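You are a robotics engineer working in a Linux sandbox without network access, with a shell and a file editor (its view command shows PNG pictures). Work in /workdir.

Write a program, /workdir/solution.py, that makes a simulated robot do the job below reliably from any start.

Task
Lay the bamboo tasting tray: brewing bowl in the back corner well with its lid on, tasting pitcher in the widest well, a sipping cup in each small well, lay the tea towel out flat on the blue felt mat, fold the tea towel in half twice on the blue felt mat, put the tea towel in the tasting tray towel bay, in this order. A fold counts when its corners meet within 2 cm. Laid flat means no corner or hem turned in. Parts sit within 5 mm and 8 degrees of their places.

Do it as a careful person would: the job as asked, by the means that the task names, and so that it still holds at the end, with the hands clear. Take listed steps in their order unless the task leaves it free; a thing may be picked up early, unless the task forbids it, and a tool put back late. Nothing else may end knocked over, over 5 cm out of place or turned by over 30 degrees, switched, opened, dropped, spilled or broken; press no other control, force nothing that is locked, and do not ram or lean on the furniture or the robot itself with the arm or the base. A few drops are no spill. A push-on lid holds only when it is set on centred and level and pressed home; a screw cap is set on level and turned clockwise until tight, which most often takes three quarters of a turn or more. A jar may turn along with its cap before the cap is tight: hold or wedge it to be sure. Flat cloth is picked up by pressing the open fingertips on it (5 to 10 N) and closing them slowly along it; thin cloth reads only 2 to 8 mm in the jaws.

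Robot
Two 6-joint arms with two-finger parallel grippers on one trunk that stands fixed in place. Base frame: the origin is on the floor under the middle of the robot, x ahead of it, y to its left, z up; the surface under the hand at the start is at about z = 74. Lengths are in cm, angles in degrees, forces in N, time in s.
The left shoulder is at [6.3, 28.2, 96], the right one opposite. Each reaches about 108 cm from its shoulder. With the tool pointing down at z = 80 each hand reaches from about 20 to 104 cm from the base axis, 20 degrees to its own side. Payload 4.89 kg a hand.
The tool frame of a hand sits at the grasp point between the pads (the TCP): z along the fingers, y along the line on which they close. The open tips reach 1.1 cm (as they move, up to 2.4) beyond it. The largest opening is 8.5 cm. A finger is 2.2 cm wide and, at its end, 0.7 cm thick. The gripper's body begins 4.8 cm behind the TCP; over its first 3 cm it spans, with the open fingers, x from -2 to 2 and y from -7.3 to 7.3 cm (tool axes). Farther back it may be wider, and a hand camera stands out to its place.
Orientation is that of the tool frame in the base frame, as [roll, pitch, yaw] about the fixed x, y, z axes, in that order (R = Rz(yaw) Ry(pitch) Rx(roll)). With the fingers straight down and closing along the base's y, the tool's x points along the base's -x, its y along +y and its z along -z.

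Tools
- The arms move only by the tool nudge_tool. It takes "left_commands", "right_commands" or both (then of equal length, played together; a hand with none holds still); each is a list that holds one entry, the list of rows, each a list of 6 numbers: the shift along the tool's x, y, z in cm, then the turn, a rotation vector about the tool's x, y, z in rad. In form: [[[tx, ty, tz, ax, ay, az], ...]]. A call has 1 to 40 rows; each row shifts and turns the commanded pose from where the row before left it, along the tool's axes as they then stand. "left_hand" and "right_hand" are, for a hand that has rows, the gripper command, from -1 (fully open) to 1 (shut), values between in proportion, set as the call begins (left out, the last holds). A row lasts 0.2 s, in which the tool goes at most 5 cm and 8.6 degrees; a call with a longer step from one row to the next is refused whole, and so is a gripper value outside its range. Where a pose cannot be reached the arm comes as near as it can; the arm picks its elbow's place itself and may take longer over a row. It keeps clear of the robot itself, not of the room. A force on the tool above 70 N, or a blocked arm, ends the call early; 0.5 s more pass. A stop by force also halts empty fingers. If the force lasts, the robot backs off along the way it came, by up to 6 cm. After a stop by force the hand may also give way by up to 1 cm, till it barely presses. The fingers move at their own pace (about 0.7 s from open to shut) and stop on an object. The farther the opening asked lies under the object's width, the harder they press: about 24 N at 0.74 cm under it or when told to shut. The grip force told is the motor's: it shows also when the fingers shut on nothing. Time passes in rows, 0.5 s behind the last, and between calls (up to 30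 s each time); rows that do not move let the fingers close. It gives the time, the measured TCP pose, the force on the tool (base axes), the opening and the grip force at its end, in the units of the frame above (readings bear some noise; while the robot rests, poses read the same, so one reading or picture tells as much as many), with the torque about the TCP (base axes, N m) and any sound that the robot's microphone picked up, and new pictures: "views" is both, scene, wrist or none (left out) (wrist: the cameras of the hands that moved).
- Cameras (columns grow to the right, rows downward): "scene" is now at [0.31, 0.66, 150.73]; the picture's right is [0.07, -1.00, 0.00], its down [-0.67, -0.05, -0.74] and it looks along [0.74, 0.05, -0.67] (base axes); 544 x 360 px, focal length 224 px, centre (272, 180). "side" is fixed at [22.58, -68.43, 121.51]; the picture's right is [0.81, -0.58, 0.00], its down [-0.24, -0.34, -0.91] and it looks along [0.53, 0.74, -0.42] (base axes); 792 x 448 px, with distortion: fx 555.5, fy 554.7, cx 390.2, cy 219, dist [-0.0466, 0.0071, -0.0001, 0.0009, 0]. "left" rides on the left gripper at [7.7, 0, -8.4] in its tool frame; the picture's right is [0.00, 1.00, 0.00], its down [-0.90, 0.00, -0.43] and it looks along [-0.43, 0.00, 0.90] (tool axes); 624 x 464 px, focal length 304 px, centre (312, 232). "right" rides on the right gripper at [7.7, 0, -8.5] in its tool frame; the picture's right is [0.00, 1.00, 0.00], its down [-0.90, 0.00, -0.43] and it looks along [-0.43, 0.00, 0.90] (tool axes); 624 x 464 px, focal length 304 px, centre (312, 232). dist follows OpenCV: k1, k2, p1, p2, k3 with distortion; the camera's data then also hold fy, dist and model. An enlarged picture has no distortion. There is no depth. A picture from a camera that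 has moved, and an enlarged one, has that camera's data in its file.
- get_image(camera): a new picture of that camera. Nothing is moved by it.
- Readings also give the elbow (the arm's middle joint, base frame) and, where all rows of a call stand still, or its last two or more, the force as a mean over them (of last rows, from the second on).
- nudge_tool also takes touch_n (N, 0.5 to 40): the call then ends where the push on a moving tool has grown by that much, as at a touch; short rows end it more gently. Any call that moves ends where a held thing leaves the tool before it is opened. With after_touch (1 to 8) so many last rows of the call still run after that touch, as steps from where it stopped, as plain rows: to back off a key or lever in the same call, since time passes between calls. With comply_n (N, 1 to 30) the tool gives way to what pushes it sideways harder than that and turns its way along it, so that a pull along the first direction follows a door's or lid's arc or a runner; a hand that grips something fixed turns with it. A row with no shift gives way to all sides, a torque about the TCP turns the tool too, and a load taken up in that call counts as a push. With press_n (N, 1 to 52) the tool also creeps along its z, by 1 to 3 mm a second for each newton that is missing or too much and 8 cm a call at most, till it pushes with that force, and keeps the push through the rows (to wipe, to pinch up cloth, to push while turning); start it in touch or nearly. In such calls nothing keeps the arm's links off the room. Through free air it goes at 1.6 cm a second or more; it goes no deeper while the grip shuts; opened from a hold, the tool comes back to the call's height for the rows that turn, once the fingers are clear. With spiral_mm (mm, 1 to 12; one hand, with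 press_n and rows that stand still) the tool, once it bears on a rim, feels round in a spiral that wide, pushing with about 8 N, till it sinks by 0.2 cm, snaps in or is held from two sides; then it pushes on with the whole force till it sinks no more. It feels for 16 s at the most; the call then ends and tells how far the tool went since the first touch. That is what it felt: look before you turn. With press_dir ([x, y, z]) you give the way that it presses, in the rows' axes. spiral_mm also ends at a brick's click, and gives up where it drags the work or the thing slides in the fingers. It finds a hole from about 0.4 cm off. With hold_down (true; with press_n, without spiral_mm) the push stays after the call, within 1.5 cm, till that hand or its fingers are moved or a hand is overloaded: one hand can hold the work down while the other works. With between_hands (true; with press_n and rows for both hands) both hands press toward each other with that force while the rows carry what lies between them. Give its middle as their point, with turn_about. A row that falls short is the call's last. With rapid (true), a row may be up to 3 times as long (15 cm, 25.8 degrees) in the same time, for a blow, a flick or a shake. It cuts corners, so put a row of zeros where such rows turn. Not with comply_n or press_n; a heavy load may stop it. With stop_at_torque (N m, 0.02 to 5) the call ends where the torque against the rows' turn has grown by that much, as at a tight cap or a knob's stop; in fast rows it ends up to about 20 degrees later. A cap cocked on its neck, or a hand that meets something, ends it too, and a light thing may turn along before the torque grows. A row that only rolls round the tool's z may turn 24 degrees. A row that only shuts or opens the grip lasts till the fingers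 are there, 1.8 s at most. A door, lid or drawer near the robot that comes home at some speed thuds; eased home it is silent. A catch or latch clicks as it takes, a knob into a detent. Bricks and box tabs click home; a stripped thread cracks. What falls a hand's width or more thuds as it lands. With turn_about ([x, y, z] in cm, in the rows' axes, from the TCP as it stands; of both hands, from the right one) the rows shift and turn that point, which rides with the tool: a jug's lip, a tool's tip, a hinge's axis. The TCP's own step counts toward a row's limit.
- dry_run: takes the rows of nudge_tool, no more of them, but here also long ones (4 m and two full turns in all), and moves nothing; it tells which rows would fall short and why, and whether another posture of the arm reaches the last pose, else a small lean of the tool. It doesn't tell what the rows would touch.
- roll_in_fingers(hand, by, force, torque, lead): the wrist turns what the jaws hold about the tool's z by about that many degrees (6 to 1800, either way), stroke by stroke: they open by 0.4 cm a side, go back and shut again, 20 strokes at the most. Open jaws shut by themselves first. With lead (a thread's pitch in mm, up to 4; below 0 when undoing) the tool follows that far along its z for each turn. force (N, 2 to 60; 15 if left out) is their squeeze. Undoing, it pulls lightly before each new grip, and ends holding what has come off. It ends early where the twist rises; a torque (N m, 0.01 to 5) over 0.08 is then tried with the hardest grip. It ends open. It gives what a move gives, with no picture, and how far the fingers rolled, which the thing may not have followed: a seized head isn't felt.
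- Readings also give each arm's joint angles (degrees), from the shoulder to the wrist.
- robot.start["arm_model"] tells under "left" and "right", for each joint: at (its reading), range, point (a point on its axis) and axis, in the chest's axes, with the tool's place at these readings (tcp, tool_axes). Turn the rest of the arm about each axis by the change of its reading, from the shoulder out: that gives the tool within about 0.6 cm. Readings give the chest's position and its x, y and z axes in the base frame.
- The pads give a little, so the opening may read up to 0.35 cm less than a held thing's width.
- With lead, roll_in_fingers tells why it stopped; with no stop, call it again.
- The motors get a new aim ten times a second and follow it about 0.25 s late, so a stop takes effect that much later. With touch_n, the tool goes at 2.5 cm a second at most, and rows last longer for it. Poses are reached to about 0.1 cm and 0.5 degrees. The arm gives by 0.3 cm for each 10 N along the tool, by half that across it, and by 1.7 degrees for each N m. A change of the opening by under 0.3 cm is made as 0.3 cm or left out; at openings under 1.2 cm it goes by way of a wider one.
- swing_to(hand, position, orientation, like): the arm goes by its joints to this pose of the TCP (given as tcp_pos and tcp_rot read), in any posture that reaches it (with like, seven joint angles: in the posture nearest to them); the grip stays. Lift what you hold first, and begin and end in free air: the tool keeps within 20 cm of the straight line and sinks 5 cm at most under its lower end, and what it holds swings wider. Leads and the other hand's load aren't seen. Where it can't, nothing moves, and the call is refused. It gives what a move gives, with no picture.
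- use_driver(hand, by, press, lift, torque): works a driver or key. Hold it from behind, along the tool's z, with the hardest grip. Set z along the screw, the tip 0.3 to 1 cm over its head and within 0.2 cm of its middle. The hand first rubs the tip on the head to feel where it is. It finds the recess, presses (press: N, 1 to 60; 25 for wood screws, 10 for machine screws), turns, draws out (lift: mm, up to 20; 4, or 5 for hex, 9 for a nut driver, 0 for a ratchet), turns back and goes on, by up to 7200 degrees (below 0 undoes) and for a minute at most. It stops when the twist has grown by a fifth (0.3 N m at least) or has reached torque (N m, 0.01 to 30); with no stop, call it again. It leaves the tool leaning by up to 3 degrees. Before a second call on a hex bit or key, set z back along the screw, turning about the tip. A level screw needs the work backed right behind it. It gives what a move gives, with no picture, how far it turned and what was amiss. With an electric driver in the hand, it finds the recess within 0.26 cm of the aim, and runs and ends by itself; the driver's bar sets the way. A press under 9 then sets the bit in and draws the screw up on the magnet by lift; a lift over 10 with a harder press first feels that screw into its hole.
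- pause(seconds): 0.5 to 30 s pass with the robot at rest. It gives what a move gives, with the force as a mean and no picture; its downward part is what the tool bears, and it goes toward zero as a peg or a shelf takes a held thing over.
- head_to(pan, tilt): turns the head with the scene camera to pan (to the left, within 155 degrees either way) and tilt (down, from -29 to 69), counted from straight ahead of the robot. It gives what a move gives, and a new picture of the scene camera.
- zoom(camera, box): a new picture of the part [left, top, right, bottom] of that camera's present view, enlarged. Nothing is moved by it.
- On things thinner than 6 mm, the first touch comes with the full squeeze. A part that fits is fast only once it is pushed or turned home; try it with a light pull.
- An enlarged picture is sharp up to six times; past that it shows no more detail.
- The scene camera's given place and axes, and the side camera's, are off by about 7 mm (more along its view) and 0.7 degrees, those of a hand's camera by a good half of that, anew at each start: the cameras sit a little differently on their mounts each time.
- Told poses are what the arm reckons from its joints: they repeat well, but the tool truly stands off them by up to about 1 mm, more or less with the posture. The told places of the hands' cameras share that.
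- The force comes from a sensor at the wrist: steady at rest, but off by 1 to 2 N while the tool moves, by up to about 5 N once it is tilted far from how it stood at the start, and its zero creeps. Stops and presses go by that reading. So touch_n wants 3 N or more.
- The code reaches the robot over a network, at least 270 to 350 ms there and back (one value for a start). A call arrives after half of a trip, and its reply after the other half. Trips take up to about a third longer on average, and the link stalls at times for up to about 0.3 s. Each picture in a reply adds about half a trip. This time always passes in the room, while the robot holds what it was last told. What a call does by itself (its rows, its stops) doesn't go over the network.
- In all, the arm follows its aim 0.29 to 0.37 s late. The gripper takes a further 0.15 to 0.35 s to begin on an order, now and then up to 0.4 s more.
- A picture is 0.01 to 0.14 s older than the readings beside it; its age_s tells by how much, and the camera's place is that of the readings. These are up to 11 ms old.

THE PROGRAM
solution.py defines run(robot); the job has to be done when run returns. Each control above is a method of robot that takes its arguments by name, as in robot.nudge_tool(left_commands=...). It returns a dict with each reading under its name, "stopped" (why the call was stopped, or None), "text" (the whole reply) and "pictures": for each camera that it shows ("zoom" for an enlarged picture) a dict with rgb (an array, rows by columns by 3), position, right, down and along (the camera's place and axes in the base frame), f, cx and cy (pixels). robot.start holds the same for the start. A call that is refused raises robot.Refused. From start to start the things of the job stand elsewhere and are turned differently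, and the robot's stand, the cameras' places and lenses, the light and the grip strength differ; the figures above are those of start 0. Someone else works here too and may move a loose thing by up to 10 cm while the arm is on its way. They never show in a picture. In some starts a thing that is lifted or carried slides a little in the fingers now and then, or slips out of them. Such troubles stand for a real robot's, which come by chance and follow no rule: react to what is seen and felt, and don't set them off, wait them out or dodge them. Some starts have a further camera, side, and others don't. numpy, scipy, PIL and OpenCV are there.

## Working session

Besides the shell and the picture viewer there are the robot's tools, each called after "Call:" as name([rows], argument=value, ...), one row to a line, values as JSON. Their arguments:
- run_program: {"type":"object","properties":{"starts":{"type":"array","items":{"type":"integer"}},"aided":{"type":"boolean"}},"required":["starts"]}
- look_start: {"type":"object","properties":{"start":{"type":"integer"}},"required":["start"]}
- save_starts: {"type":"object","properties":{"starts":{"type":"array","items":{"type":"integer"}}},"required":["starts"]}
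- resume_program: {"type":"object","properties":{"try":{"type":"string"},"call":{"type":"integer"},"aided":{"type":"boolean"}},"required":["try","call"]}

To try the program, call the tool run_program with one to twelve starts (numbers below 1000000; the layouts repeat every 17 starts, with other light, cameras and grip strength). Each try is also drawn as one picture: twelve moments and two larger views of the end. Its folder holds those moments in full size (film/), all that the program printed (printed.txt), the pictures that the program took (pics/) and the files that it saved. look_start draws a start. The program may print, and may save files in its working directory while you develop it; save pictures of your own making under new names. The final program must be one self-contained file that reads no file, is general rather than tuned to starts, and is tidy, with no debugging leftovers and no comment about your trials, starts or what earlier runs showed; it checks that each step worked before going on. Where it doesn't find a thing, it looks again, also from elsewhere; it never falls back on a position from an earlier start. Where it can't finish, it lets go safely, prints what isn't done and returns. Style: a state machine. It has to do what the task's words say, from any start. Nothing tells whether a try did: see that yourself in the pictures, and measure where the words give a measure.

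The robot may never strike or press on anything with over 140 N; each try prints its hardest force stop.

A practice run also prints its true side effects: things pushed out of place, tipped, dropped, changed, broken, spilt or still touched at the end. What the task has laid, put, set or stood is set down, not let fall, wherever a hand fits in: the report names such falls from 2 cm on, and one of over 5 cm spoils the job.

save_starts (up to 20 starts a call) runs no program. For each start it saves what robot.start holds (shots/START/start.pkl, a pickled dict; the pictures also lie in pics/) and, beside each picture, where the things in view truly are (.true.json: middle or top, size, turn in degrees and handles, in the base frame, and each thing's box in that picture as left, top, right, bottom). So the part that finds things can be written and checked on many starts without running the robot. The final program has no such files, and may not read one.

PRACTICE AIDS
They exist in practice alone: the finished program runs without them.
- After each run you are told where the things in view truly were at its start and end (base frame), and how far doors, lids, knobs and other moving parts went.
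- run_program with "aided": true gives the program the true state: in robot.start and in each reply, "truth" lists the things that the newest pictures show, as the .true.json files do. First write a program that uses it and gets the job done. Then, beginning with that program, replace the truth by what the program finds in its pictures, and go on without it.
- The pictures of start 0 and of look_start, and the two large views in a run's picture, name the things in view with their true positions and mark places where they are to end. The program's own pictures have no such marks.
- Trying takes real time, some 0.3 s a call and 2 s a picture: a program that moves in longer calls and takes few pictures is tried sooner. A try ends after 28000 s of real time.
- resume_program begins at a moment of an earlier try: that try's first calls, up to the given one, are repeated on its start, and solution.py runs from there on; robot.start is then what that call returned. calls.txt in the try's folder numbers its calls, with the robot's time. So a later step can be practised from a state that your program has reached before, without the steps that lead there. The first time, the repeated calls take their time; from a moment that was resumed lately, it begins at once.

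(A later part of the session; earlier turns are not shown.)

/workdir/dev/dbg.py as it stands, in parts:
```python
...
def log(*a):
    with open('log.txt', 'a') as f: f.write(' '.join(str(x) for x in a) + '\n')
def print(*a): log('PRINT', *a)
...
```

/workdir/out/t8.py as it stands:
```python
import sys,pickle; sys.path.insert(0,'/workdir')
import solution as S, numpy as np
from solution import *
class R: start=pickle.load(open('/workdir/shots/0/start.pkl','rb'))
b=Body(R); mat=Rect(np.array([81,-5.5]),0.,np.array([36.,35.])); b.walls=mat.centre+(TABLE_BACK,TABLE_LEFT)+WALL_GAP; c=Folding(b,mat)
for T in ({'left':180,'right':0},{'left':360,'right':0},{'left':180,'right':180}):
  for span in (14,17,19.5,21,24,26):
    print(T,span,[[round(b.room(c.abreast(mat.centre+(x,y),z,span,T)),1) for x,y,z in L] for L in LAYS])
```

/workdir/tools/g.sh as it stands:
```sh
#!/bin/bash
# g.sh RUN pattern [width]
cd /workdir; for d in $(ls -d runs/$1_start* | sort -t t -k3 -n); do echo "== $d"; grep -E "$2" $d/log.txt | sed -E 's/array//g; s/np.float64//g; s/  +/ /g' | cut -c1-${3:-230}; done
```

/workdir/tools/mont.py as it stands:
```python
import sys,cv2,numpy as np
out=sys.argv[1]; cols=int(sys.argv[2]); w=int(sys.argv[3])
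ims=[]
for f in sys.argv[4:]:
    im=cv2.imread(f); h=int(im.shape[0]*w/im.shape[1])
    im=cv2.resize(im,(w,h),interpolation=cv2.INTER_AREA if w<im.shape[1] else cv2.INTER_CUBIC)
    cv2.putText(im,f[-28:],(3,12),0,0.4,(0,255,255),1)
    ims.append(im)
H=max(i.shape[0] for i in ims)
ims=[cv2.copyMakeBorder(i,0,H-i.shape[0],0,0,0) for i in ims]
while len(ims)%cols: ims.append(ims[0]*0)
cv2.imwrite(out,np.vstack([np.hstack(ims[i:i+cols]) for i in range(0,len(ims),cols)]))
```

```bash
cd /workdir && sed -i 's/^from solution import \*/from solution import *\nimport builtins; print=builtins.print/' out/t8.py && python3 out/t8.py 2>&1 | sed 's/np.float64//g; s/[()]//g' | tail -20; rm -f log.txt
```

```text
{'left': 180, 'right': 0} 14 [[10.6, 10.1, 5.9, 5.9, 5.9], [10.6, 10.1, 5.9, 5.9], [10.6, 10.1, 5.9, 5.9, 5.9]]
{'left': 180, 'right': 0} 17 [[10.3, 12.2, 8.4, 8.4, 8.4], [10.3, 12.2, 8.4, 8.4], [10.3, 12.2, 8.4, 8.4, 8.4]]
{'left': 180, 'right': 0} 19.5 [[10.3, 13.1, 10.9, 10.9, 10.9], [10.3, 13.1, 10.9, 10.9], [10.3, 13.1, 10.9, 10.9, 10.9]]
{'left': 180, 'right': 0} 21 [[10.3, 12.8, 12.4, 12.4, 12.4], [10.3, 12.8, 12.4, 12.4], [10.3, 12.8, 12.4, 12.4, 12.4]]
{'left': 180, 'right': 0} 24 [[10.0, 12.8, 15.4, 15.4, 15.4], [10.0, 12.8, 15.4, 15.4], [10.0, 12.8, 15.4, 15.4, 15.4]]
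{'left': 180, 'right': 0} 26 [[10.1, 12.8, 17.4, 17.4, 17.4], [10.1, 12.8, 17.4, 17.4], [10.1, 12.8, 17.4, 17.4, 17.4]]
{'left': 360, 'right': 0} 14 [[4.7, 2.8, -1.1, -1.1, -1.1], [4.7, 2.8, -1.1, -1.1], [4.7, 2.8, -1.1, -1.1, -1.1]]
{'left': 360, 'right': 0} 17 [[7.2, 5.4, 1.8, 1.8, 1.8], [7.2, 5.4, 1.8, 1.8], [7.2, 5.4, 1.8, 1.8, 1.8]]
{'left': 360, 'right': 0} 19.5 [[9.4, 7.8, 4.3, 4.3, 4.3], [9.4, 7.8, 4.3, 4.3], [9.4, 7.8, 4.3, 4.3, 4.3]]
{'left': 360, 'right': 0} 21 [[10.3, 8.9, 5.8, 5.8, 5.8], [10.3, 8.9, 5.8, 5.8], [10.3, 8.9, 5.8, 5.8, 5.8]]
{'left': 360, 'right': 0} 24 [[10.0, 11.8, 8.8, 8.8, 8.8], [10.0, 11.8, 8.8, 8.8], [10.0, 11.8, 8.8, 8.8, 8.8]]
{'left': 360, 'right': 0} 26 [[10.1, 12.8, 10.8, 10.8, 10.8], [10.1, 12.8, 10.8, 10.8], [10.1, 12.8, 10.8, 10.8, 10.8]]
{'left': 180, 'right': 180} 14 [[4.8, 3.0, -1.1, -1.1, -1.1], [4.8, 3.0, -1.1, -1.1], [4.8, 3.0, -1.1, -1.1, -1.1]]
{'left': 180, 'right': 180} 17 [[7.3, 5.5, 1.8, 1.8, 1.8], [7.3, 5.5, 1.8, 1.8], [7.3, 5.5, 1.8, 1.8, 1.8]]
{'left': 180, 'right': 180} 19.5 [[9.4, 7.9, 4.3, 4.3, 4.3], [9.4, 7.9, 4.3, 4.3], [9.4, 7.9, 4.3, 4.3, 4.3]]
{'left': 180, 'right': 180} 21 [[10.3, 9.0, 5.8, 5.8, 5.8], [10.3, 9.0, 5.8, 5.8], [10.3, 9.0, 5.8, 5.8, 5.8]]
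{'left': 180, 'right': 180} 24 [[10.0, 11.9, 8.8, 8.8, 8.8], [10.0, 11.9, 8.8, 8.8], [10.0, 11.9, 8.8, 8.8, 8.8]]
{'left': 180, 'right': 180} 26 [[10.1, 12.8, 10.8, 10.8, 10.8], [10.1, 12.8, 10.8, 10.8], [10.1, 12.8, 10.8, 10.8, 10.8]]
```

Call:
run_program(starts=[0,1,2,3,4,5,6,7,8,9,10,11], aided=true)

```text
start 0: the program ran to its end; ended at 273 s after 120 calls; force stops 0; side effects: none; picture: runs/029_start0/film.png
truly, at the start (base frame, cm): bamboo tasting tray middle [73.7, 30.3, 75.1], turned -91.0 degrees; brewing bowl middle [91.9, 48.8, 76.4], turned -7.0 degrees; tasting pitcher middle [90.9, 25.2, 76.4], turned -3.0 degrees; sipping cup middle [91.5, 16.2, 75.4], turned 2.0 degrees; sipping cup middle [104.1, 18.1, 75.4], turned -13.0 degrees; brewing bowl lid middle [96.8, 34.3, 75.3], turned 4.0 degrees; tea towel middle [77.4, -31.9, 75.4], its own corners [[80.0, -33.5, 74.1], [85.5, -37.3, 74.1], [72.6, -39.1, 74.1], [66.9, -22.2, 74.7]], 37% lying open; blue felt mat top [81.0, -5.5, 74.4], turned -90.0 degrees; tasting tray towel bay top [73.6, 23.5, 74.6], turned -91.0 degrees; bamboo size sign middle [74.0, -56.0, 80.9], turned -85.0 degrees
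truly, at the end (base frame, cm): bamboo tasting tray middle [73.7, 30.3, 75.1], turned -91.0 degrees; brewing bowl middle [91.9, 48.8, 76.4], turned -7.0 degrees; tasting pitcher middle [90.9, 25.2, 76.4], turned -3.0 degrees; sipping cup middle [91.5, 16.2, 75.4], turned 2.0 degrees; sipping cup middle [104.1, 18.1, 75.4], turned -13.0 degrees; brewing bowl lid middle [96.8, 34.3, 75.3], turned 4.0 degrees; tea towel middle [73.3, 23.1, 75.0], its own corners [[66.4, 16.4, 75.0], [67.1, 16.3, 74.9], [67.0, 16.0, 74.7], [67.2, 16.1, 75.4]], 26% lying open; blue felt mat top [81.0, -5.5, 74.4], turned -90.0 degrees; tasting tray towel bay top [73.6, 23.5, 74.6], turned -91.0 degrees

start 1: the program ran to its end; ended at 281 s after 124 calls; force stops 0; side effects: none; picture: runs/029_start1/film.png
truly, at the start (base frame, cm): bamboo tasting tray middle [72.2, 36.6, 75.1], turned -86.0 degrees; brewing bowl middle [93.8, 48.5, 76.4], turned 17.0 degrees; tasting pitcher middle [94.2, 27.5, 76.4], turned -7.0 degrees; sipping cup middle [89.0, 16.7, 75.4], turned 9.0 degrees; sipping cup middle [104.8, 15.4, 75.4], turned -21.0 degrees; brewing bowl lid middle [96.0, 35.7, 75.3], turned 3.0 degrees; tea towel middle [77.4, -31.9, 75.4], its own corners [[80.0, -33.5, 74.1], [85.5, -37.3, 74.1], [72.6, -39.1, 74.1], [66.9, -22.2, 74.7]], 37% lying open; blue felt mat top [81.0, -5.5, 74.4], turned -90.0 degrees; tasting tray towel bay top [72.7, 29.8, 74.6], turned -86.0 degrees; bamboo size sign middle [74.0, -56.0, 80.9], turned -85.0 degrees; folded green t-shirt middle [74.3, -55.7, 77.1], turned -89.0 degrees; folded green t-shirt middle [75.4, -56.4, 75.0], turned -91.0 degrees
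truly, at the end (base frame, cm): bamboo tasting tray middle [72.2, 36.6, 75.1], turned -86.0 degrees; brewing bowl middle [93.8, 48.5, 76.4], turned 17.0 degrees; tasting pitcher middle [94.2, 27.5, 76.4], turned -7.0 degrees; sipping cup middle [89.0, 16.7, 75.4], turned 9.0 degrees; sipping cup middle [104.8, 15.4, 75.4], turned -21.0 degrees; brewing bowl lid middle [96.0, 35.7, 75.3], turned 3.0 degrees; tea towel middle [72.6, 29.3, 75.0], its own corners [[66.2, 22.2, 75.1], [67.0, 22.0, 74.9], [67.0, 21.9, 74.7], [66.8, 22.4, 75.3]], 26% lying open; blue felt mat top [81.0, -5.5, 74.4], turned -90.0 degrees; tasting tray towel bay top [72.7, 29.8, 74.6], turned -86.0 degrees

start 2: the program ran to its end; ended at 188 s after 94 calls; force stops 0; side effects: none; picture: runs/029_start2/film.png
truly, at the start (base frame, cm): bamboo tasting tray middle [74.0, 32.7, 75.1], turned -86.0 degrees; brewing bowl middle [93.2, 45.3, 76.4], turned 11.0 degrees; tasting pitcher middle [94.6, 27.7, 76.4], turned -10.0 degrees; sipping cup middle [90.8, 19.5, 75.4], turned -14.0 degrees; sipping cup middle [101.0, 17.4, 75.4], turned 21.0 degrees; brewing bowl lid middle [96.8, 35.9, 75.3], turned 2.0 degrees; tea towel middle [77.4, -31.9, 75.4], its own corners [[80.0, -33.5, 74.1], [85.5, -37.3, 74.1], [72.6, -39.1, 74.1], [66.9, -22.2, 74.7]], 37% lying open; blue felt mat top [81.0, -5.5, 74.4], turned -90.0 degrees; tasting tray towel bay top [74.4, 25.9, 74.6], turned -86.0 degrees
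truly, at the end (base frame, cm): bamboo tasting tray middle [74.0, 32.7, 75.1], turned -86.0 degrees; brewing bowl middle [93.2, 45.3, 76.4], turned 11.0 degrees; tasting pitcher middle [94.6, 27.7, 76.4], turned -10.0 degrees; sipping cup middle [90.8, 19.5, 75.4], turned -14.0 degrees; sipping cup middle [101.0, 17.4, 75.4], turned 21.0 degrees; brewing bowl lid middle [96.8, 35.9, 75.3], turned 2.0 degrees; tea towel middle [68.8, -6.6, 75.5], its own corners [[67.8, -9.5, 74.5], [72.1, 9.1, 74.5], [65.4, -19.2, 74.5], [65.4, -21.5, 75.0]], 35% lying open; blue felt mat top [81.0, -5.5, 74.4], turned -90.0 degrees; tasting tray towel bay top [74.4, 25.9, 74.6], turned -86.0 degrees

start 3: the program ran to its end; ended at 277 s after 123 calls; force stops 0; side effects: none; picture: runs/029_start3/film.png
truly, at the start (base frame, cm): bamboo tasting tray middle [72.8, 36.4, 75.1], turned -96.0 degrees; brewing bowl middle [94.2, 49.5, 76.4], turned -22.0 degrees; tasting pitcher middle [92.6, 27.2, 76.4], turned -4.0 degrees; sipping cup middle [91.0, 15.9, 75.4], turned 3.0 degrees; sipping cup middle [103.6, 7.7, 75.4], turned -34.0 degrees; brewing bowl lid middle [95.3, 38.0, 75.3], turned -14.0 degrees; tea towel middle [77.4, -31.9, 75.4], its own corners [[80.0, -33.5, 74.1], [85.5, -37.3, 74.1], [72.6, -39.1, 74.1], [66.9, -22.2, 74.7]], 37% lying open; blue felt mat top [81.0, -5.5, 74.4], turned -90.0 degrees; tasting tray towel bay top [72.1, 29.6, 74.6], turned -96.0 degrees; bamboo size sign middle [74.0, -56.0, 80.9], turned -85.0 degrees; folded green t-shirt middle [74.3, -55.7, 77.1], turned -89.0 degrees; folded green t-shirt middle [75.4, -56.4, 75.0], turned -91.0 degrees
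truly, at the end (base frame, cm): bamboo tasting tray middle [72.8, 36.4, 75.1], turned -96.0 degrees; brewing bowl middle [94.2, 49.5, 76.4], turned -22.0 degrees; tasting pitcher middle [92.6, 27.2, 76.4], turned -4.0 degrees; sipping cup middle [91.0, 15.9, 75.4], turned 3.0 degrees; sipping cup middle [103.6, 7.7, 75.4], turned -34.0 degrees; brewing bowl lid middle [95.3, 38.0, 75.3], turned -14.0 degrees; tea towel middle [71.3, 29.2, 75.2], its own corners [[64.4, 22.4, 75.3], [65.1, 22.5, 74.9], [65.0, 22.5, 74.7], [65.6, 22.3, 75.5]], 25% lying open; blue felt mat top [81.0, -5.5, 74.4], turned -90.0 degrees; tasting tray towel bay top [72.1, 29.6, 74.6], turned -96.0 degrees

start 4: the program ran to its end; ended at 379 s after 163 calls; force stops 0; side effects: none; picture: runs/029_start4/film.png
truly, at the start (base frame, cm): bamboo tasting tray middle [71.6, 35.5, 75.1], turned -88.0 degrees; brewing bowl middle [101.4, 36.8, 76.4], turned -3.0 degrees; tasting pitcher middle [87.8, 26.3, 76.4], turned 12.0 degrees; sipping cup middle [91.0, 16.3, 75.4], turned 5.0 degrees; sipping cup middle [96.4, 24.9, 75.4], turned -22.0 degrees; brewing bowl lid middle [91.4, 40.0, 75.3], turned 3.0 degrees; tea towel middle [77.4, -31.9, 75.4], its own corners [[80.0, -33.5, 74.1], [85.5, -37.3, 74.1], [72.6, -39.1, 74.1], [66.9, -22.2, 74.7]], 37% lying open; blue felt mat top [81.0, -5.5, 74.4], turned -90.0 degrees; tasting tray towel bay top [71.8, 28.7, 74.6], turned -88.0 degrees; bamboo size sign middle [74.0, -56.0, 80.9], turned -85.0 degrees; folded green t-shirt middle [74.3, -55.7, 77.1], turned -89.0 degrees; folded green t-shirt middle [75.4, -56.4, 75.0], turned -91.0 degrees
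truly, at the end (base frame, cm): bamboo tasting tray middle [71.6, 35.5, 75.1], turned -88.0 degrees; brewing bowl middle [101.4, 36.8, 76.4], turned -3.0 degrees; tasting pitcher middle [87.8, 26.3, 76.4], turned 12.0 degrees; sipping cup middle [91.0, 16.3, 75.4], turned 5.0 degrees; sipping cup middle [96.4, 24.9, 75.4], turned -22.0 degrees; brewing bowl lid middle [91.4, 40.0, 75.3], turned 3.0 degrees; tea towel middle [71.5, 28.3, 75.1], its own corners [[65.2, 20.9, 74.9], [65.9, 21.2, 74.8], [65.7, 21.2, 74.7], [66.1, 21.0, 75.6]], 25% lying open; blue felt mat top [81.0, -5.5, 74.4], turned -90.0 degrees; tasting tray towel bay top [71.8, 28.7, 74.6], turned -88.0 degrees

start 5: the program ran to its end; ended at 277 s after 122 calls; force stops 0; side effects: none; picture: runs/029_start5/film.png
truly, at the start (base frame, cm): bamboo tasting tray middle [73.3, 36.4, 75.1], turned -94.0 degrees; brewing bowl middle [97.3, 47.7, 76.4], turned 16.0 degrees; tasting pitcher middle [94.0, 28.0, 76.4], turned 0.0 degrees; sipping cup middle [91.6, 17.1, 75.4], turned 4.0 degrees; sipping cup middle [100.4, 19.0, 75.4], turned 5.0 degrees; brewing bowl lid middle [97.5, 35.9, 75.3], turned 3.0 degrees; tea towel middle [77.4, -31.9, 75.4], its own corners [[80.0, -33.5, 74.1], [85.5, -37.3, 74.1], [72.6, -39.1, 74.1], [66.9, -22.2, 74.7]], 37% lying open; blue felt mat top [81.0, -5.5, 74.4], turned -90.0 degrees; tasting tray towel bay top [72.8, 29.6, 74.6], turned -94.0 degrees
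truly, at the end (base frame, cm): bamboo tasting tray middle [73.3, 36.4, 75.1], turned -94.0 degrees; brewing bowl middle [97.3, 47.7, 76.4], turned 16.0 degrees; tasting pitcher middle [94.0, 28.0, 76.4], turned 0.0 degrees; sipping cup middle [91.6, 17.1, 75.4], turned 4.0 degrees; sipping cup middle [100.4, 19.0, 75.4], turned 5.0 degrees; brewing bowl lid middle [97.5, 35.9, 75.3], turned 3.0 degrees; tea towel middle [72.4, 29.1, 75.2], its own corners [[65.7, 22.4, 75.5], [66.0, 22.5, 75.4], [65.9, 22.4, 75.0], [66.7, 22.4, 75.9]], 25% lying open; blue felt mat top [81.0, -5.5, 74.4], turned -90.0 degrees; tasting tray towel bay top [72.8, 29.6, 74.6], turned -94.0 degrees

start 6: the program ran to its end; ended at 293 s after 138 calls; force stops 0; side effects: none; picture: runs/029_start6/film.png
truly, at the start (base frame, cm): bamboo tasting tray middle [72.8, 34.3, 75.1], turned -91.0 degrees; brewing bowl middle [97.0, 44.5, 76.4], turned -24.0 degrees; tasting pitcher middle [93.6, 26.7, 76.4], turned 4.0 degrees; sipping cup middle [89.1, 18.6, 75.4], turned -23.0 degrees; sipping cup middle [103.5, 18.4, 75.4], turned -5.0 degrees; brewing bowl lid middle [95.8, 35.2, 75.3], turned 4.0 degrees; tea towel middle [77.4, -31.9, 75.4], its own corners [[80.0, -33.5, 74.1], [85.5, -37.3, 74.1], [72.6, -39.1, 74.1], [66.9, -22.2, 74.7]], 37% lying open; blue felt mat top [81.0, -5.5, 74.4], turned -90.0 degrees; tasting tray towel bay top [72.6, 27.5, 74.6], turned -91.0 degrees; bamboo size sign middle [74.0, -56.0, 80.9], turned -85.0 degrees; folded green t-shirt middle [74.3, -55.7, 77.1], turned -89.0 degrees
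truly, at the end (base frame, cm): bamboo tasting tray middle [72.8, 34.3, 75.1], turned -91.0 degrees; brewing bowl middle [97.0, 44.5, 76.4], turned -24.0 degrees; tasting pitcher middle [93.6, 26.7, 76.4], turned 4.0 degrees; sipping cup middle [89.1, 18.6, 75.4], turned -23.0 degrees; sipping cup middle [103.5, 18.4, 75.4], turned -5.0 degrees; brewing bowl lid middle [95.8, 35.2, 75.3], turned 4.0 degrees; tea towel middle [64.2, -4.9, 75.0], its own corners [[57.4, -11.8, 73.8], [59.1, -11.8, 74.2], [59.0, -11.6, 74.1], [58.2, -11.9, 74.4]], 23% lying open; blue felt mat top [81.0, -5.5, 74.4], turned -90.0 degrees; tasting tray towel bay top [72.6, 27.5, 74.6], turned -91.0 degrees

start 7: the program ran to its end; ended at 318 s after 144 calls; force stops 0; side effects: none; picture: runs/029_start7/film.png
truly, at the start (base frame, cm): bamboo tasting tray middle [74.0, 35.4, 75.1], turned -88.0 degrees; brewing bowl middle [92.3, 44.0, 76.4], turned 4.0 degrees; tasting pitcher middle [91.5, 27.5, 76.4], turned -6.0 degrees; sipping cup middle [90.3, 15.4, 75.4], turned -2.0 degrees; sipping cup middle [104.9, 16.1, 75.4], turned 22.0 degrees; brewing bowl lid middle [94.0, 35.7, 75.3], turned -6.0 degrees; tea towel middle [77.4, -31.9, 75.4], its own corners [[80.0, -33.5, 74.1], [85.5, -37.3, 74.1], [72.6, -39.1, 74.1], [66.9, -22.2, 74.7]], 37% lying open; blue felt mat top [81.0, -5.5, 74.4], turned -90.0 degrees; tasting tray towel bay top [74.2, 28.6, 74.6], turned -88.0 degrees
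truly, at the end (base frame, cm): bamboo tasting tray middle [74.0, 35.4, 75.1], turned -88.0 degrees; brewing bowl middle [92.3, 44.0, 76.4], turned 4.0 degrees; tasting pitcher middle [91.5, 27.5, 76.4], turned -6.0 degrees; sipping cup middle [90.3, 15.4, 75.4], turned -2.0 degrees; sipping cup middle [104.9, 16.1, 75.4], turned 22.0 degrees; brewing bowl lid middle [94.0, 35.7, 75.3], turned -6.0 degrees; tea towel middle [74.1, 27.7, 75.6], its own corners [[68.1, 21.8, 76.3], [67.5, 21.9, 76.2], [66.7, 21.8, 75.5], [67.3, 23.0, 75.5]], 24% lying open; blue felt mat top [81.0, -5.5, 74.4], turned -90.0 degrees; tasting tray towel bay top [74.2, 28.6, 74.6], turned -88.0 degrees

start 8: the program ran to its end; ended at 257 s after 120 calls; force stops 0; side effects: none; picture: runs/029_start8/film.png
truly, at the start (base frame, cm): bamboo tasting tray middle [74.0, 32.0, 75.1], turned -90.0 degrees; brewing bowl middle [96.0, 47.1, 76.4], turned -3.0 degrees; tasting pitcher middle [91.9, 27.1, 76.4], turned -2.0 degrees; sipping cup middle [91.3, 14.8, 75.4], turned -3.0 degrees; sipping cup middle [100.4, 12.9, 75.4], turned 26.0 degrees; brewing bowl lid middle [92.5, 35.7, 75.3], turned 27.0 degrees; tea towel middle [77.4, -31.9, 75.4], its own corners [[80.0, -33.5, 74.1], [85.5, -37.3, 74.1], [72.6, -39.1, 74.1], [66.9, -22.2, 74.7]], 37% lying open; blue felt mat top [81.0, -5.5, 74.4], turned -90.0 degrees; tasting tray towel bay top [74.0, 25.2, 74.6], turned -90.0 degrees; bamboo size sign middle [74.0, -56.0, 80.9], turned -85.0 degrees; folded green t-shirt middle [74.3, -55.7, 77.1], turned -89.0 degrees; folded green t-shirt middle [75.4, -56.4, 75.0], turned -91.0 degrees
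truly, at the end (base frame, cm): bamboo tasting tray middle [74.0, 32.0, 75.1], turned -90.0 degrees; brewing bowl middle [96.0, 47.1, 76.4], turned -3.0 degrees; tasting pitcher middle [91.9, 27.1, 76.4], turned -2.0 degrees; sipping cup middle [91.3, 14.8, 75.4], turned -3.0 degrees; sipping cup middle [100.4, 12.9, 75.4], turned 26.0 degrees; brewing bowl lid middle [92.5, 35.7, 75.3], turned 27.0 degrees; tea towel middle [73.6, 24.9, 75.0], its own corners [[67.3, 18.3, 76.0], [67.1, 18.1, 75.6], [67.1, 17.8, 75.5], [68.2, 18.2, 76.2]], 26% lying open; blue felt mat top [81.0, -5.5, 74.4], turned -90.0 degrees; tasting tray towel bay top [74.0, 25.2, 74.6], turned -90.0 degrees

start 9: the program ran to its end; ended at 305 s after 141 calls; force stops 0; side effects: none; picture: runs/029_start9/film.png
truly, at the start (base frame, cm): bamboo tasting tray middle [74.6, 33.8, 75.1], turned -89.0 degrees; brewing bowl middle [97.5, 47.7, 76.4], turned -1.0 degrees; tasting pitcher middle [94.3, 27.3, 76.4], turned -4.0 degrees; sipping cup middle [91.3, 14.4, 75.4], turned -11.0 degrees; sipping cup middle [101.4, 19.7, 75.4], turned -2.0 degrees; brewing bowl lid middle [91.2, 39.7, 75.3], turned 1.0 degrees; tea towel middle [77.4, -31.9, 75.4], its own corners [[80.0, -33.5, 74.1], [85.5, -37.3, 74.1], [72.6, -39.1, 74.1], [66.9, -22.2, 74.7]], 37% lying open; blue felt mat top [81.0, -5.5, 74.4], turned -90.0 degrees; tasting tray towel bay top [74.7, 27.0, 74.6], turned -89.0 degrees
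truly, at the end (base frame, cm): bamboo tasting tray middle [74.6, 33.8, 75.1], turned -89.0 degrees; brewing bowl middle [97.5, 47.7, 76.4], turned -1.0 degrees; tasting pitcher middle [94.3, 27.3, 76.4], turned -4.0 degrees; sipping cup middle [91.3, 14.4, 75.4], turned -11.0 degrees; sipping cup middle [101.4, 19.7, 75.4], turned -2.0 degrees; brewing bowl lid middle [91.2, 39.7, 75.3], turned 1.0 degrees; tea towel middle [74.6, 27.1, 75.1], its own corners [[70.2, 19.5, 75.6], [69.5, 19.9, 75.2], [67.7, 20.1, 75.3], [67.3, 20.2, 75.2]], 27% lying open; blue felt mat top [81.0, -5.5, 74.4], turned -90.0 degrees; tasting tray towel bay top [74.7, 27.0, 74.6], turned -89.0 degrees

start 10: the program ran to its end; ended at 280 s after 122 calls; force stops 0; side effects: none; picture: runs/029_start10/film.png
truly, at the start (base frame, cm): bamboo tasting tray middle [72.3, 32.0, 75.1], turned -94.0 degrees; brewing bowl middle [94.5, 45.7, 76.4], turned 5.0 degrees; tasting pitcher middle [90.5, 24.4, 76.4], turned -9.0 degrees; sipping cup middle [89.6, 16.9, 75.4], turned -2.0 degrees; sipping cup middle [99.0, 15.8, 75.4], turned 11.0 degrees; brewing bowl lid middle [96.7, 35.4, 75.3], turned -15.0 degrees; tea towel middle [77.4, -31.9, 75.4], its own corners [[80.0, -33.5, 74.1], [85.5, -37.3, 74.1], [72.6, -39.1, 74.1], [66.9, -22.2, 74.7]], 37% lying open; blue felt mat top [81.0, -5.5, 74.4], turned -90.0 degrees; tasting tray towel bay top [71.8, 25.2, 74.6], turned -94.0 degrees
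truly, at the end (base frame, cm): bamboo tasting tray middle [72.3, 32.0, 75.1], turned -94.0 degrees; brewing bowl middle [94.5, 45.7, 76.4], turned 5.0 degrees; tasting pitcher middle [90.5, 24.4, 76.4], turned -9.0 degrees; sipping cup middle [89.6, 16.9, 75.4], turned -2.0 degrees; sipping cup middle [99.0, 15.8, 75.4], turned 11.0 degrees; brewing bowl lid middle [96.7, 35.4, 75.3], turned -15.0 degrees; tea towel middle [71.5, 24.8, 75.0], its own corners [[64.7, 18.7, 75.7], [64.7, 18.2, 75.4], [64.6, 18.0, 75.0], [66.2, 18.5, 76.0]], 27% lying open; blue felt mat top [81.0, -5.5, 74.4], turned -90.0 degrees; tasting tray towel bay top [71.8, 25.2, 74.6], turned -94.0 degrees

start 11: the program ran to its end; ended at 270 s after 124 calls; force stops 0; side effects: none; picture: runs/029_start11/film.png
truly, at the start (base frame, cm): bamboo tasting tray middle [73.4, 36.6, 75.1], turned -89.0 degrees; brewing bowl middle [98.4, 43.9, 76.4], turned 2.0 degrees; tasting pitcher middle [94.1, 27.2, 76.4], turned -5.0 degrees; sipping cup middle [90.1, 15.4, 75.4], turned -16.0 degrees; sipping cup middle [102.1, 9.8, 75.4], turned -13.0 degrees; brewing bowl lid middle [90.5, 35.5, 75.3], turned 1.0 degrees; tea towel middle [77.4, -31.9, 75.4], its own corners [[80.0, -33.5, 74.1], [85.5, -37.3, 74.1], [72.6, -39.1, 74.1], [66.9, -22.2, 74.7]], 37% lying open; blue felt mat top [81.0, -5.5, 74.4], turned -90.0 degrees; tasting tray towel bay top [73.6, 29.8, 74.6], turned -89.0 degrees; bamboo size sign middle [74.0, -56.0, 80.9], turned -85.0 degrees; folded green t-shirt middle [74.3, -55.7, 77.1], turned -89.0 degrees; folded green t-shirt middle [75.4, -56.4, 75.0], turned -91.0 degrees
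truly, at the end (base frame, cm): bamboo tasting tray middle [73.4, 36.6, 75.1], turned -89.0 degrees; brewing bowl middle [98.4, 43.9, 76.4], turned 2.0 degrees; tasting pitcher middle [94.1, 27.2, 76.4], turned -5.0 degrees; sipping cup middle [90.1, 15.4, 75.4], turned -16.0 degrees; sipping cup middle [102.1, 9.8, 75.4], turned -13.0 degrees; brewing bowl lid middle [90.5, 35.5, 75.3], turned 1.0 degrees; tea towel middle [73.4, 29.3, 75.0], its own corners [[66.9, 22.1, 75.0], [67.7, 22.4, 74.9], [67.3, 22.4, 74.7], [67.9, 21.9, 75.3]], 26% lying open; blue felt mat top [81.0, -5.5, 74.4], turned -90.0 degrees; tasting tray towel bay top [73.6, 29.8, 74.6], turned -89.0 degrees
```

```bash
cd /workdir && cat > tools/s.py <<'EOF'
#!/usr/bin/env python3
"""one line per start: states with area/gap"""
import sys,re,glob
run=sys.argv[1]
for d in sorted(glob.glob(f'/workdir/runs/{run}_start*'),key=lambda d:int(d.split('start')[1])):
    out=[]
    try: L=open(d+'/log.txt').read().split('\n')
    except OSError: L=['PRINT '+l for l in open(d+'/printed.txt').read().split('\n') if l]
    for l in L:
        l=l.replace('np.float64','')
        m=re.match(r'LOOK \d+ (\w+) area (\d+) \[.*?\] \S+ \[\s*([\d.]+)\s+([\d.]+)\s*\] fill (\S+) (\w+) max (\S+) (\S+) (\S+)',l)
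        if m:
            st,a,sx,sy,fill,wh,g,op,tz=m.groups()
            if int(a) in range(270,292) and not out[1:]: continue
            out.append(f"{st[:6]}({a} z{tz[1:]})" if int(a)>500 else f"{st[:6]}({float(sx):.1f}x{float(sy):.1f} {fill[1:]} g{g})")
        elif l.startswith('VARIANT'): out.append('V'+l[8:])
        elif l.startswith('PRINT'): out.append('<'+l[6:70]+'>')
        elif l.startswith('CLAMP'): out.append('c'+l[6:l.index(']')+1].replace(' ',''))
        elif l.startswith('CRASH'): out.append('CRASH')
        elif l.startswith('NOTE'): out.append(l[5:])
    print(d.split('start')[1]+':',' '.join(out))
EOF
chmod +x tools/s.py; tools/s.py 029
```

```text
0: V0 fold_o(788 z6.4) slide_(28.1x14.5 .98 g1.3) fold_a(27.0x14.9 .95 g0.9) c[0.23,0.29] push_s(14.3x14.7 .99 g1.1) stow_s(12.9x15.1 .95 g1.3) c[0.41,0.43] end(14.3x14.6 .98 g0.9) <Done.>
1: V1 fold_o(786 z5.8) slide_(27.8x14.6 .97 g0.6) fold_a(27.3x14.8 .94 g1.4) c[0.24,0.29] push_s(14.2x14.7 .98 g1.2) stow_s(13.0x15.1 .94 g1.3) c[0.41,0.43] end(14.1x14.6 .97 g0.9) <Done.>
2: V2 spread(717 z6.0) <spread_towel: stopped in row 16 (left hand): the held thing left> spread(13.9x30.0 .72 g2.8) spread(11.8x30.0 .77 g2.4) <Not done: lay the towel out flat on the mat; fold the towel in h>
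3: V0 fold_o(800 z5.5) slide_(28.1x14.5 .99 g0.6) fold_a(27.1x14.8 .96 g0.8) c[0.24,0.24] push_s(14.3x14.7 .98 g1.0) stow_s(13.3x14.9 .97 g1.1) c[0.39,0.39] end(14.1x14.6 .95 g1.2) <Done.>
4: V1 spread(708 z7.1) spread(717 z7.2) fold_o(796 z5.7) slide_(28.0x14.6 .98 g0.5) fold_a(27.1x14.9 .95 g1.4) c[0.25,0.25] push_s(14.3x14.9 .98 g1.2) stow_s(13.3x14.8 .96 g1.3) c[0.4,0.43] end(14.3x14.6 .97 g1.1) <Done.>
5: V2 fold_o(778 z5.9) slide_(27.9x14.8 .97 g0.7) fold_a(27.3x14.9 .94 g1.7) c[0.24,0.24] push_s(14.4x14.9 .98 g1.2) stow_s(13.6x15.0 .97 g1.6) c[0.4,0.4] end(14.0x14.6 .96 g1.2) <Done.>
6: V0 fold_o(801 z5.3) slide_(28.1x14.8 .97 g0.7) fold_a(27.4x14.9 .95 g0.8) c[0.24,0.24] push_s(14.6x14.9 .97 g1.5) stow_s(12.6x15.0 .97 g1.7) <stow_square: the fingers did not catch all layers> stow_s(12.5x14.9 .98 g1.7) <stow_square: the fingers did not catch all layers> stow_s(12.5x14.9 .97 g1.7) <Not done: put it in the bay>
7: V1 spread(708 z6.9) fold_o(791 z5.7) slide_(30.0x13.6 .97 g0.4) fold_a(27.9x13.6 .96 g0.2) c[0.23,0.29] push_s(14.8x13.8 .98 g1.7) stow_s(13.3x13.9 .95 g1.7) c[0.43,0.49] end(14.9x13.8 .90 g1.6) <Done.>
8: V2 fold_o(791 z6.1) slide_(27.9x14.7 .98 g0.7) fold_a(26.9x14.9 .97 g0.9) c[0.25,0.29] push_s(14.4x14.9 .98 g1.1) stow_s(13.4x15.1 .96 g1.4) c[0.4,0.4] end(14.5x14.7 .98 g1.4) <Done.>
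9: V0 spread(713 z6.3) fold_o(773 z5.9) slide_(30.1x13.4 .97 g0.6) fold_a(28.9x13.6 .95 g0.9) c[0.21,0.23] push_s(14.9x14.2 .97 g1.5) stow_s(13.9x14.1 .94 g1.3) c[0.39,0.37] end(15.8x13.9 .97 g3.0) <Done.>
10: V1 fold_o(802 z5.7) slide_(27.9x14.7 .98 g0.7) fold_a(26.9x14.8 .95 g0.7) c[0.25,0.25] push_s(14.3x14.7 .99 g1.1) stow_s(13.6x15.1 .97 g1.3) c[0.4,0.4] end(14.5x15.0 .97 g2.0) <Done.>
11: V2 fold_o(785 z6.7) slide_(28.0x14.8 .98 g0.8) fold_a(27.4x14.8 .95 g1.2) c[0.27,0.27] push_s(14.3x14.8 .98 g1.0) stow_s(12.9x14.8 .97 g1.3) c[0.39,0.43] end(14.1x14.6 .97 g1.1) <Done.>
```

```bash
cd /workdir
tools/g.sh 029 "^CLAMP|^HELD|^LOOK [0-9]+ (stow|end)" 400 | sed -E "s/'//g; s/left/l/g; s/right/r/g; s/area [0-9]+//; s/fill.*\} \[\[/[[/; s/, /,/g" | grep -vE "^CLAMP \[0.2[0-9],0.2" | awk '/^HELD/{ if(!skip) print; next} {skip=0; print}' | cut -c1-200 | grep -v "8[0-9]\.[0-9],-1[0-9]" | head -70; python3 tools/mont.py out/m.png 6 300 $(for s in 6 9 10 0 7; do ls runs/029_start$s/v_*push*.png runs/029_start$s/v_*stow*.png | head -2; ls runs/029_start$s/j_*.png | sed -n 2p;  ls runs/029_start$s/v_*.png | tail -1; done)
```

```text
== runs/029_start0
LOOK 108 stow_square  [62.38 -5.03] -0.7 [12.89 15.07] [[55.6,-12.0,72.0],[56.5,-12.1,72.9],[56.5,-12.3,72.5],[55.8,-12.2,72.7]]
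CLAMP [0.41,0.43] {l: 4.03,r: 4.1} [14.3 14.2] before [[56.5,-11.8,78.3],[57.7,-11.9,77.8],[57.6,-12.1,77.8],[56.9,-11.9,78.2]]
HELD [[56.5,-11.8,78.3],[57.7,-11.9,77.8],[57.6,-12.1,77.8],[56.9,-11.9,78.2]] [ 59.14 -10.2 77.59]
LOOK 120 end  [73.33 23.42] -0.2 [14.26 14.64] [[66.4,16.4,75.0],[67.1,16.3,74.9],[67.0,16.0,74.7],[67.2,16.1,75.4]]
== runs/029_start1
LOOK 112 stow_square  [62.5 -4.56] -1.7 [12.98 15.12] [[55.4,-11.3,72.1],[56.3,-11.6,72.9],[56.5,-11.7,72.7],[55.7,-11.3,72.7]]
CLAMP [0.41,0.43] {l: 3.83,r: 4.05} [14.1 14.1] before [[56.4,-11.1,78.4],[57.6,-11.4,77.9],[57.6,-11.6,77.8],[56.8,-11.0,78.3]]
HELD [[56.4,-11.1,78.4],[57.6,-11.4,77.9],[57.6,-11.6,77.8],[56.8,-11.0,78.3]] [59.14 -9.59 77.64]
LOOK 124 end  [72.91 29.68] 2.5 [14.09 14.56] [[66.2,22.2,75.1],[67.0,22.0,74.9],[67.0,21.9,74.7],[66.8,22.4,75.3]]
== runs/029_start2
== runs/029_start3
LOOK 111 stow_square  [62.27 -4.6 ] 0.6 [13.28 14.94] [[55.6,-12.0,73.2],[56.6,-11.9,73.4],[56.6,-11.8,73.1],[56.4,-12.0,73.9]]
CLAMP [0.39,0.39] {l: 3.89,r: 3.67} [14.2 14.1] before [[57.1,-11.8,78.3],[58.0,-11.7,77.9],[57.9,-11.7,77.9],[57.9,-11.6,78.2]]
HELD [[57.1,-11.8,78.3],[58.0,-11.7,77.9],[57.9,-11.7,77.9],[57.9,-11.6,78.2]] [59.16 -9.58 77.64]
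LOOK 123 end  [71.35 29.52] -0.9 [14.13 14.63] [[64.4,22.4,75.3],[65.1,22.5,74.9],[65.0,22.5,74.7],[65.6,22.3,75.5]]
== runs/029_start4
LOOK 151 stow_square  [62.44 -4.5 ] 0.0 [13.27 14.76] [[55.7,-11.8,72.4],[56.6,-11.7,73.3],[56.7,-11.7,73.2],[55.9,-11.8,73.7]]
CLAMP [0.4,0.43] {l: 3.93,r: 3.72} [14.2 14.2] before [[56.6,-11.7,78.3],[58.0,-11.6,77.9],[57.9,-11.7,77.8],[57.5,-11.6,78.2]]
HELD [[56.6,-11.7,78.3],[58.0,-11.6,77.9],[57.9,-11.7,77.8],[57.5,-11.6,78.2]] [59.3 -9.6 77.57]
LOOK 163 end  [71.59 28.76] 4.0 [14.32 14.59] [[65.2,20.9,74.9],[65.9,21.2,74.8],[65.7,21.2,74.7],[66.1,21.0,75.6]]
== runs/029_start5
LOOK 110 stow_square  [62.83 -4.49] -0.0 [13.55 15. ] [[55.8,-11.5,73.0],[56.9,-11.6,73.6],[57.4,-11.6,73.1],[56.2,-11.5,74.1]]
CLAMP [0.4,0.4] {l: 3.51,r: 3.55} [14.3 14.4] before [[57.2,-11.3,78.1],[58.4,-11.4,77.7],[58.3,-11.5,77.7],[58.0,-11.1,78.0]]
HELD [[57.2,-11.3,78.1],[58.4,-11.4,77.7],[58.3,-11.5,77.7],[58.0,-11.1,78.0]] [59.29 -9.2 77.6 ]
LOOK 122 end  [72.7 29.35] 0.0 [13.97 14.55] [[65.7,22.4,75.5],[66.0,22.5,75.4],[65.9,22.4,75.0],[66.7,22.4,75.9]]
== runs/029_start6
LOOK 112 stow_square  [63.49 -4.5 ] 0.0 [12.6 15. ] [[57.4,-11.8,73.8],[59.1,-11.8,74.2],[59.0,-11.6,74.1],[58.4,-11.9,74.5]]
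LOOK 125 stow_square  [63.44 -4.53] 0.0 [12.48 14.88] [[57.4,-11.7,73.9],[59.1,-11.8,74.2],[59.0,-11.6,74.1],[58.2,-11.9,74.6]]
LOOK 138 stow_square  [63.45 -4.54] 0.0 [12.5 14.88] [[57.4,-11.8,73.8],[59.1,-11.8,74.2],[59.0,-11.6,74.1],[58.2,-11.9,74.4]]
== runs/029_start7
LOOK 132 stow_square  [62.86 -6.39] -2.8 [13.3 13.92] [[56.2,-12.6,72.0],[56.3,-12.7,71.4],[57.5,-13.0,71.0],[57.6,-11.9,71.4]]
CLAMP [0.43,0.49] {l: 3.71,r: 4.0} [14.9 14.8] before [[57.4,-12.5,78.4],[57.1,-12.5,78.3],[56.8,-12.8,78.2],[58.1,-11.5,77.8]]
HELD [[57.4,-12.5,78.4],[57.1,-12.5,78.3],[56.8,-12.8,78.2],[58.1,-11.5,77.8]] [ 59.18 -10.65 77.7 ]
LOOK 144 end  [74.36 27.74] -4.0 [14.95 13.8 ] [[68.1,21.8,76.3],[67.5,21.9,76.2],[66.7,21.8,75.5],[67.3,23.0,75.5]]
== runs/029_start8
LOOK 108 stow_square  [62.7 -4.66] -1.4 [13.4 15.13] [[55.7,-11.5,73.0],[56.7,-11.6,73.3],[57.0,-11.9,73.2],[56.1,-11.5,73.6]]
CLAMP [0.4,0.4] {l: 3.52,r: 3.64} [14.3 14.3] before [[57.2,-11.2,78.2],[58.2,-11.3,77.9],[58.2,-11.7,77.8],[57.7,-10.9,78.2]]
HELD [[57.2,-11.2,78.2],[58.2,-11.3,77.9],[58.2,-11.7,77.8],[57.7,-10.9,78.2]] [59.24 -9.62 77.62]
LOOK 120 end  [73.56 25.18] 1.1 [14.46 14.73] [[67.3,18.3,76.0],[67.1,18.1,75.6],[67.1,17.8,75.5],[68.2,18.2,76.2]]
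== runs/029_start9
LOOK 129 stow_square  [63.45 -6.52] 6.9 [13.91 14.13] [[58.1,-14.5,74.7],[57.4,-14.1,74.4],[57.5,-13.8,74.1],[57.5,-13.6,73.9]]
CLAMP [0.39,0.37] {l: 3.46,r: 3.0} [15. 14.9] before [[59.9,-14.3,77.8],[59.2,-13.8,77.9],[58.9,-13.6,77.9],[58.8,-13.4,77.8]]
HELD [[59.9,-14.3,77.8],[59.2,-13.8,77.9],[58.9,-13.6,77.9],[58.8,-13.4,77.8]] [ 59.34 -11.72 77.71]
LOOK 141 end  [74.27 27.5 ] 5.0 [15.82 13.94] [[70.2,19.5,75.6],[69.5,19.9,75.2],[67.7,20.1,75.3],[67.3,20.2,75.2]]
== runs/029_start10
LOOK 110 stow_square  [62.72 -5. ] -1.1 [13.57 15.08] [[55.7,-11.9,73.7],[56.8,-12.2,73.9],[56.9,-12.1,73.3],[56.6,-12.0,74.3]]
CLAMP [0.4,0.4] {l: 3.48,r: 3.44} [14.3 14.3] before [[57.5,-11.6,78.2],[58.3,-11.9,77.9],[58.0,-11.9,77.9],[58.3,-11.5,78.0]]
HELD [[57.5,-11.6,78.2],[58.3,-11.9,77.9],[58.0,-11.9,77.9],[58.3,-11.5,78.0]] [ 59.17 -10.04 77.64]
LOOK 122 end  [71.48 25.01] -0.6 [14.53 15. ] [[64.7,18.7,75.7],[64.7,18.2,75.4],[64.6,18.0,75.0],[66.2,18.5,76.0]]
== runs/029_start11
LOOK 112 stow_square  [62.24 -4.54] -1.8 [12.87 14.85] [[55.6,-11.6,72.1],[56.4,-11.3,72.8],[56.5,-11.4,72.4],[55.9,-11.8,73.3]]
CLAMP [0.39,0.43] {l: 3.86,r: 4.1} [14.3 14. ] before [[56.5,-11.4,78.4],[57.6,-11.0,78.0],[57.5,-11.2,77.9],[57.3,-11.5,78.3]]
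HELD [[56.5,-11.4,78.4],[57.6,-11.0,78.0],[57.5,-11.2,77.9],[57.3,-11.5,78.3]] [59.12 -9.2 77.64]
LOOK 124 end  [73.57 29.62] 1.5 [14.08 14.61] [[66.9,22.1,75.0],[67.7,22.4,74.9],[67.3,22.4,74.7],[67.9,21.9,75.3]]
```

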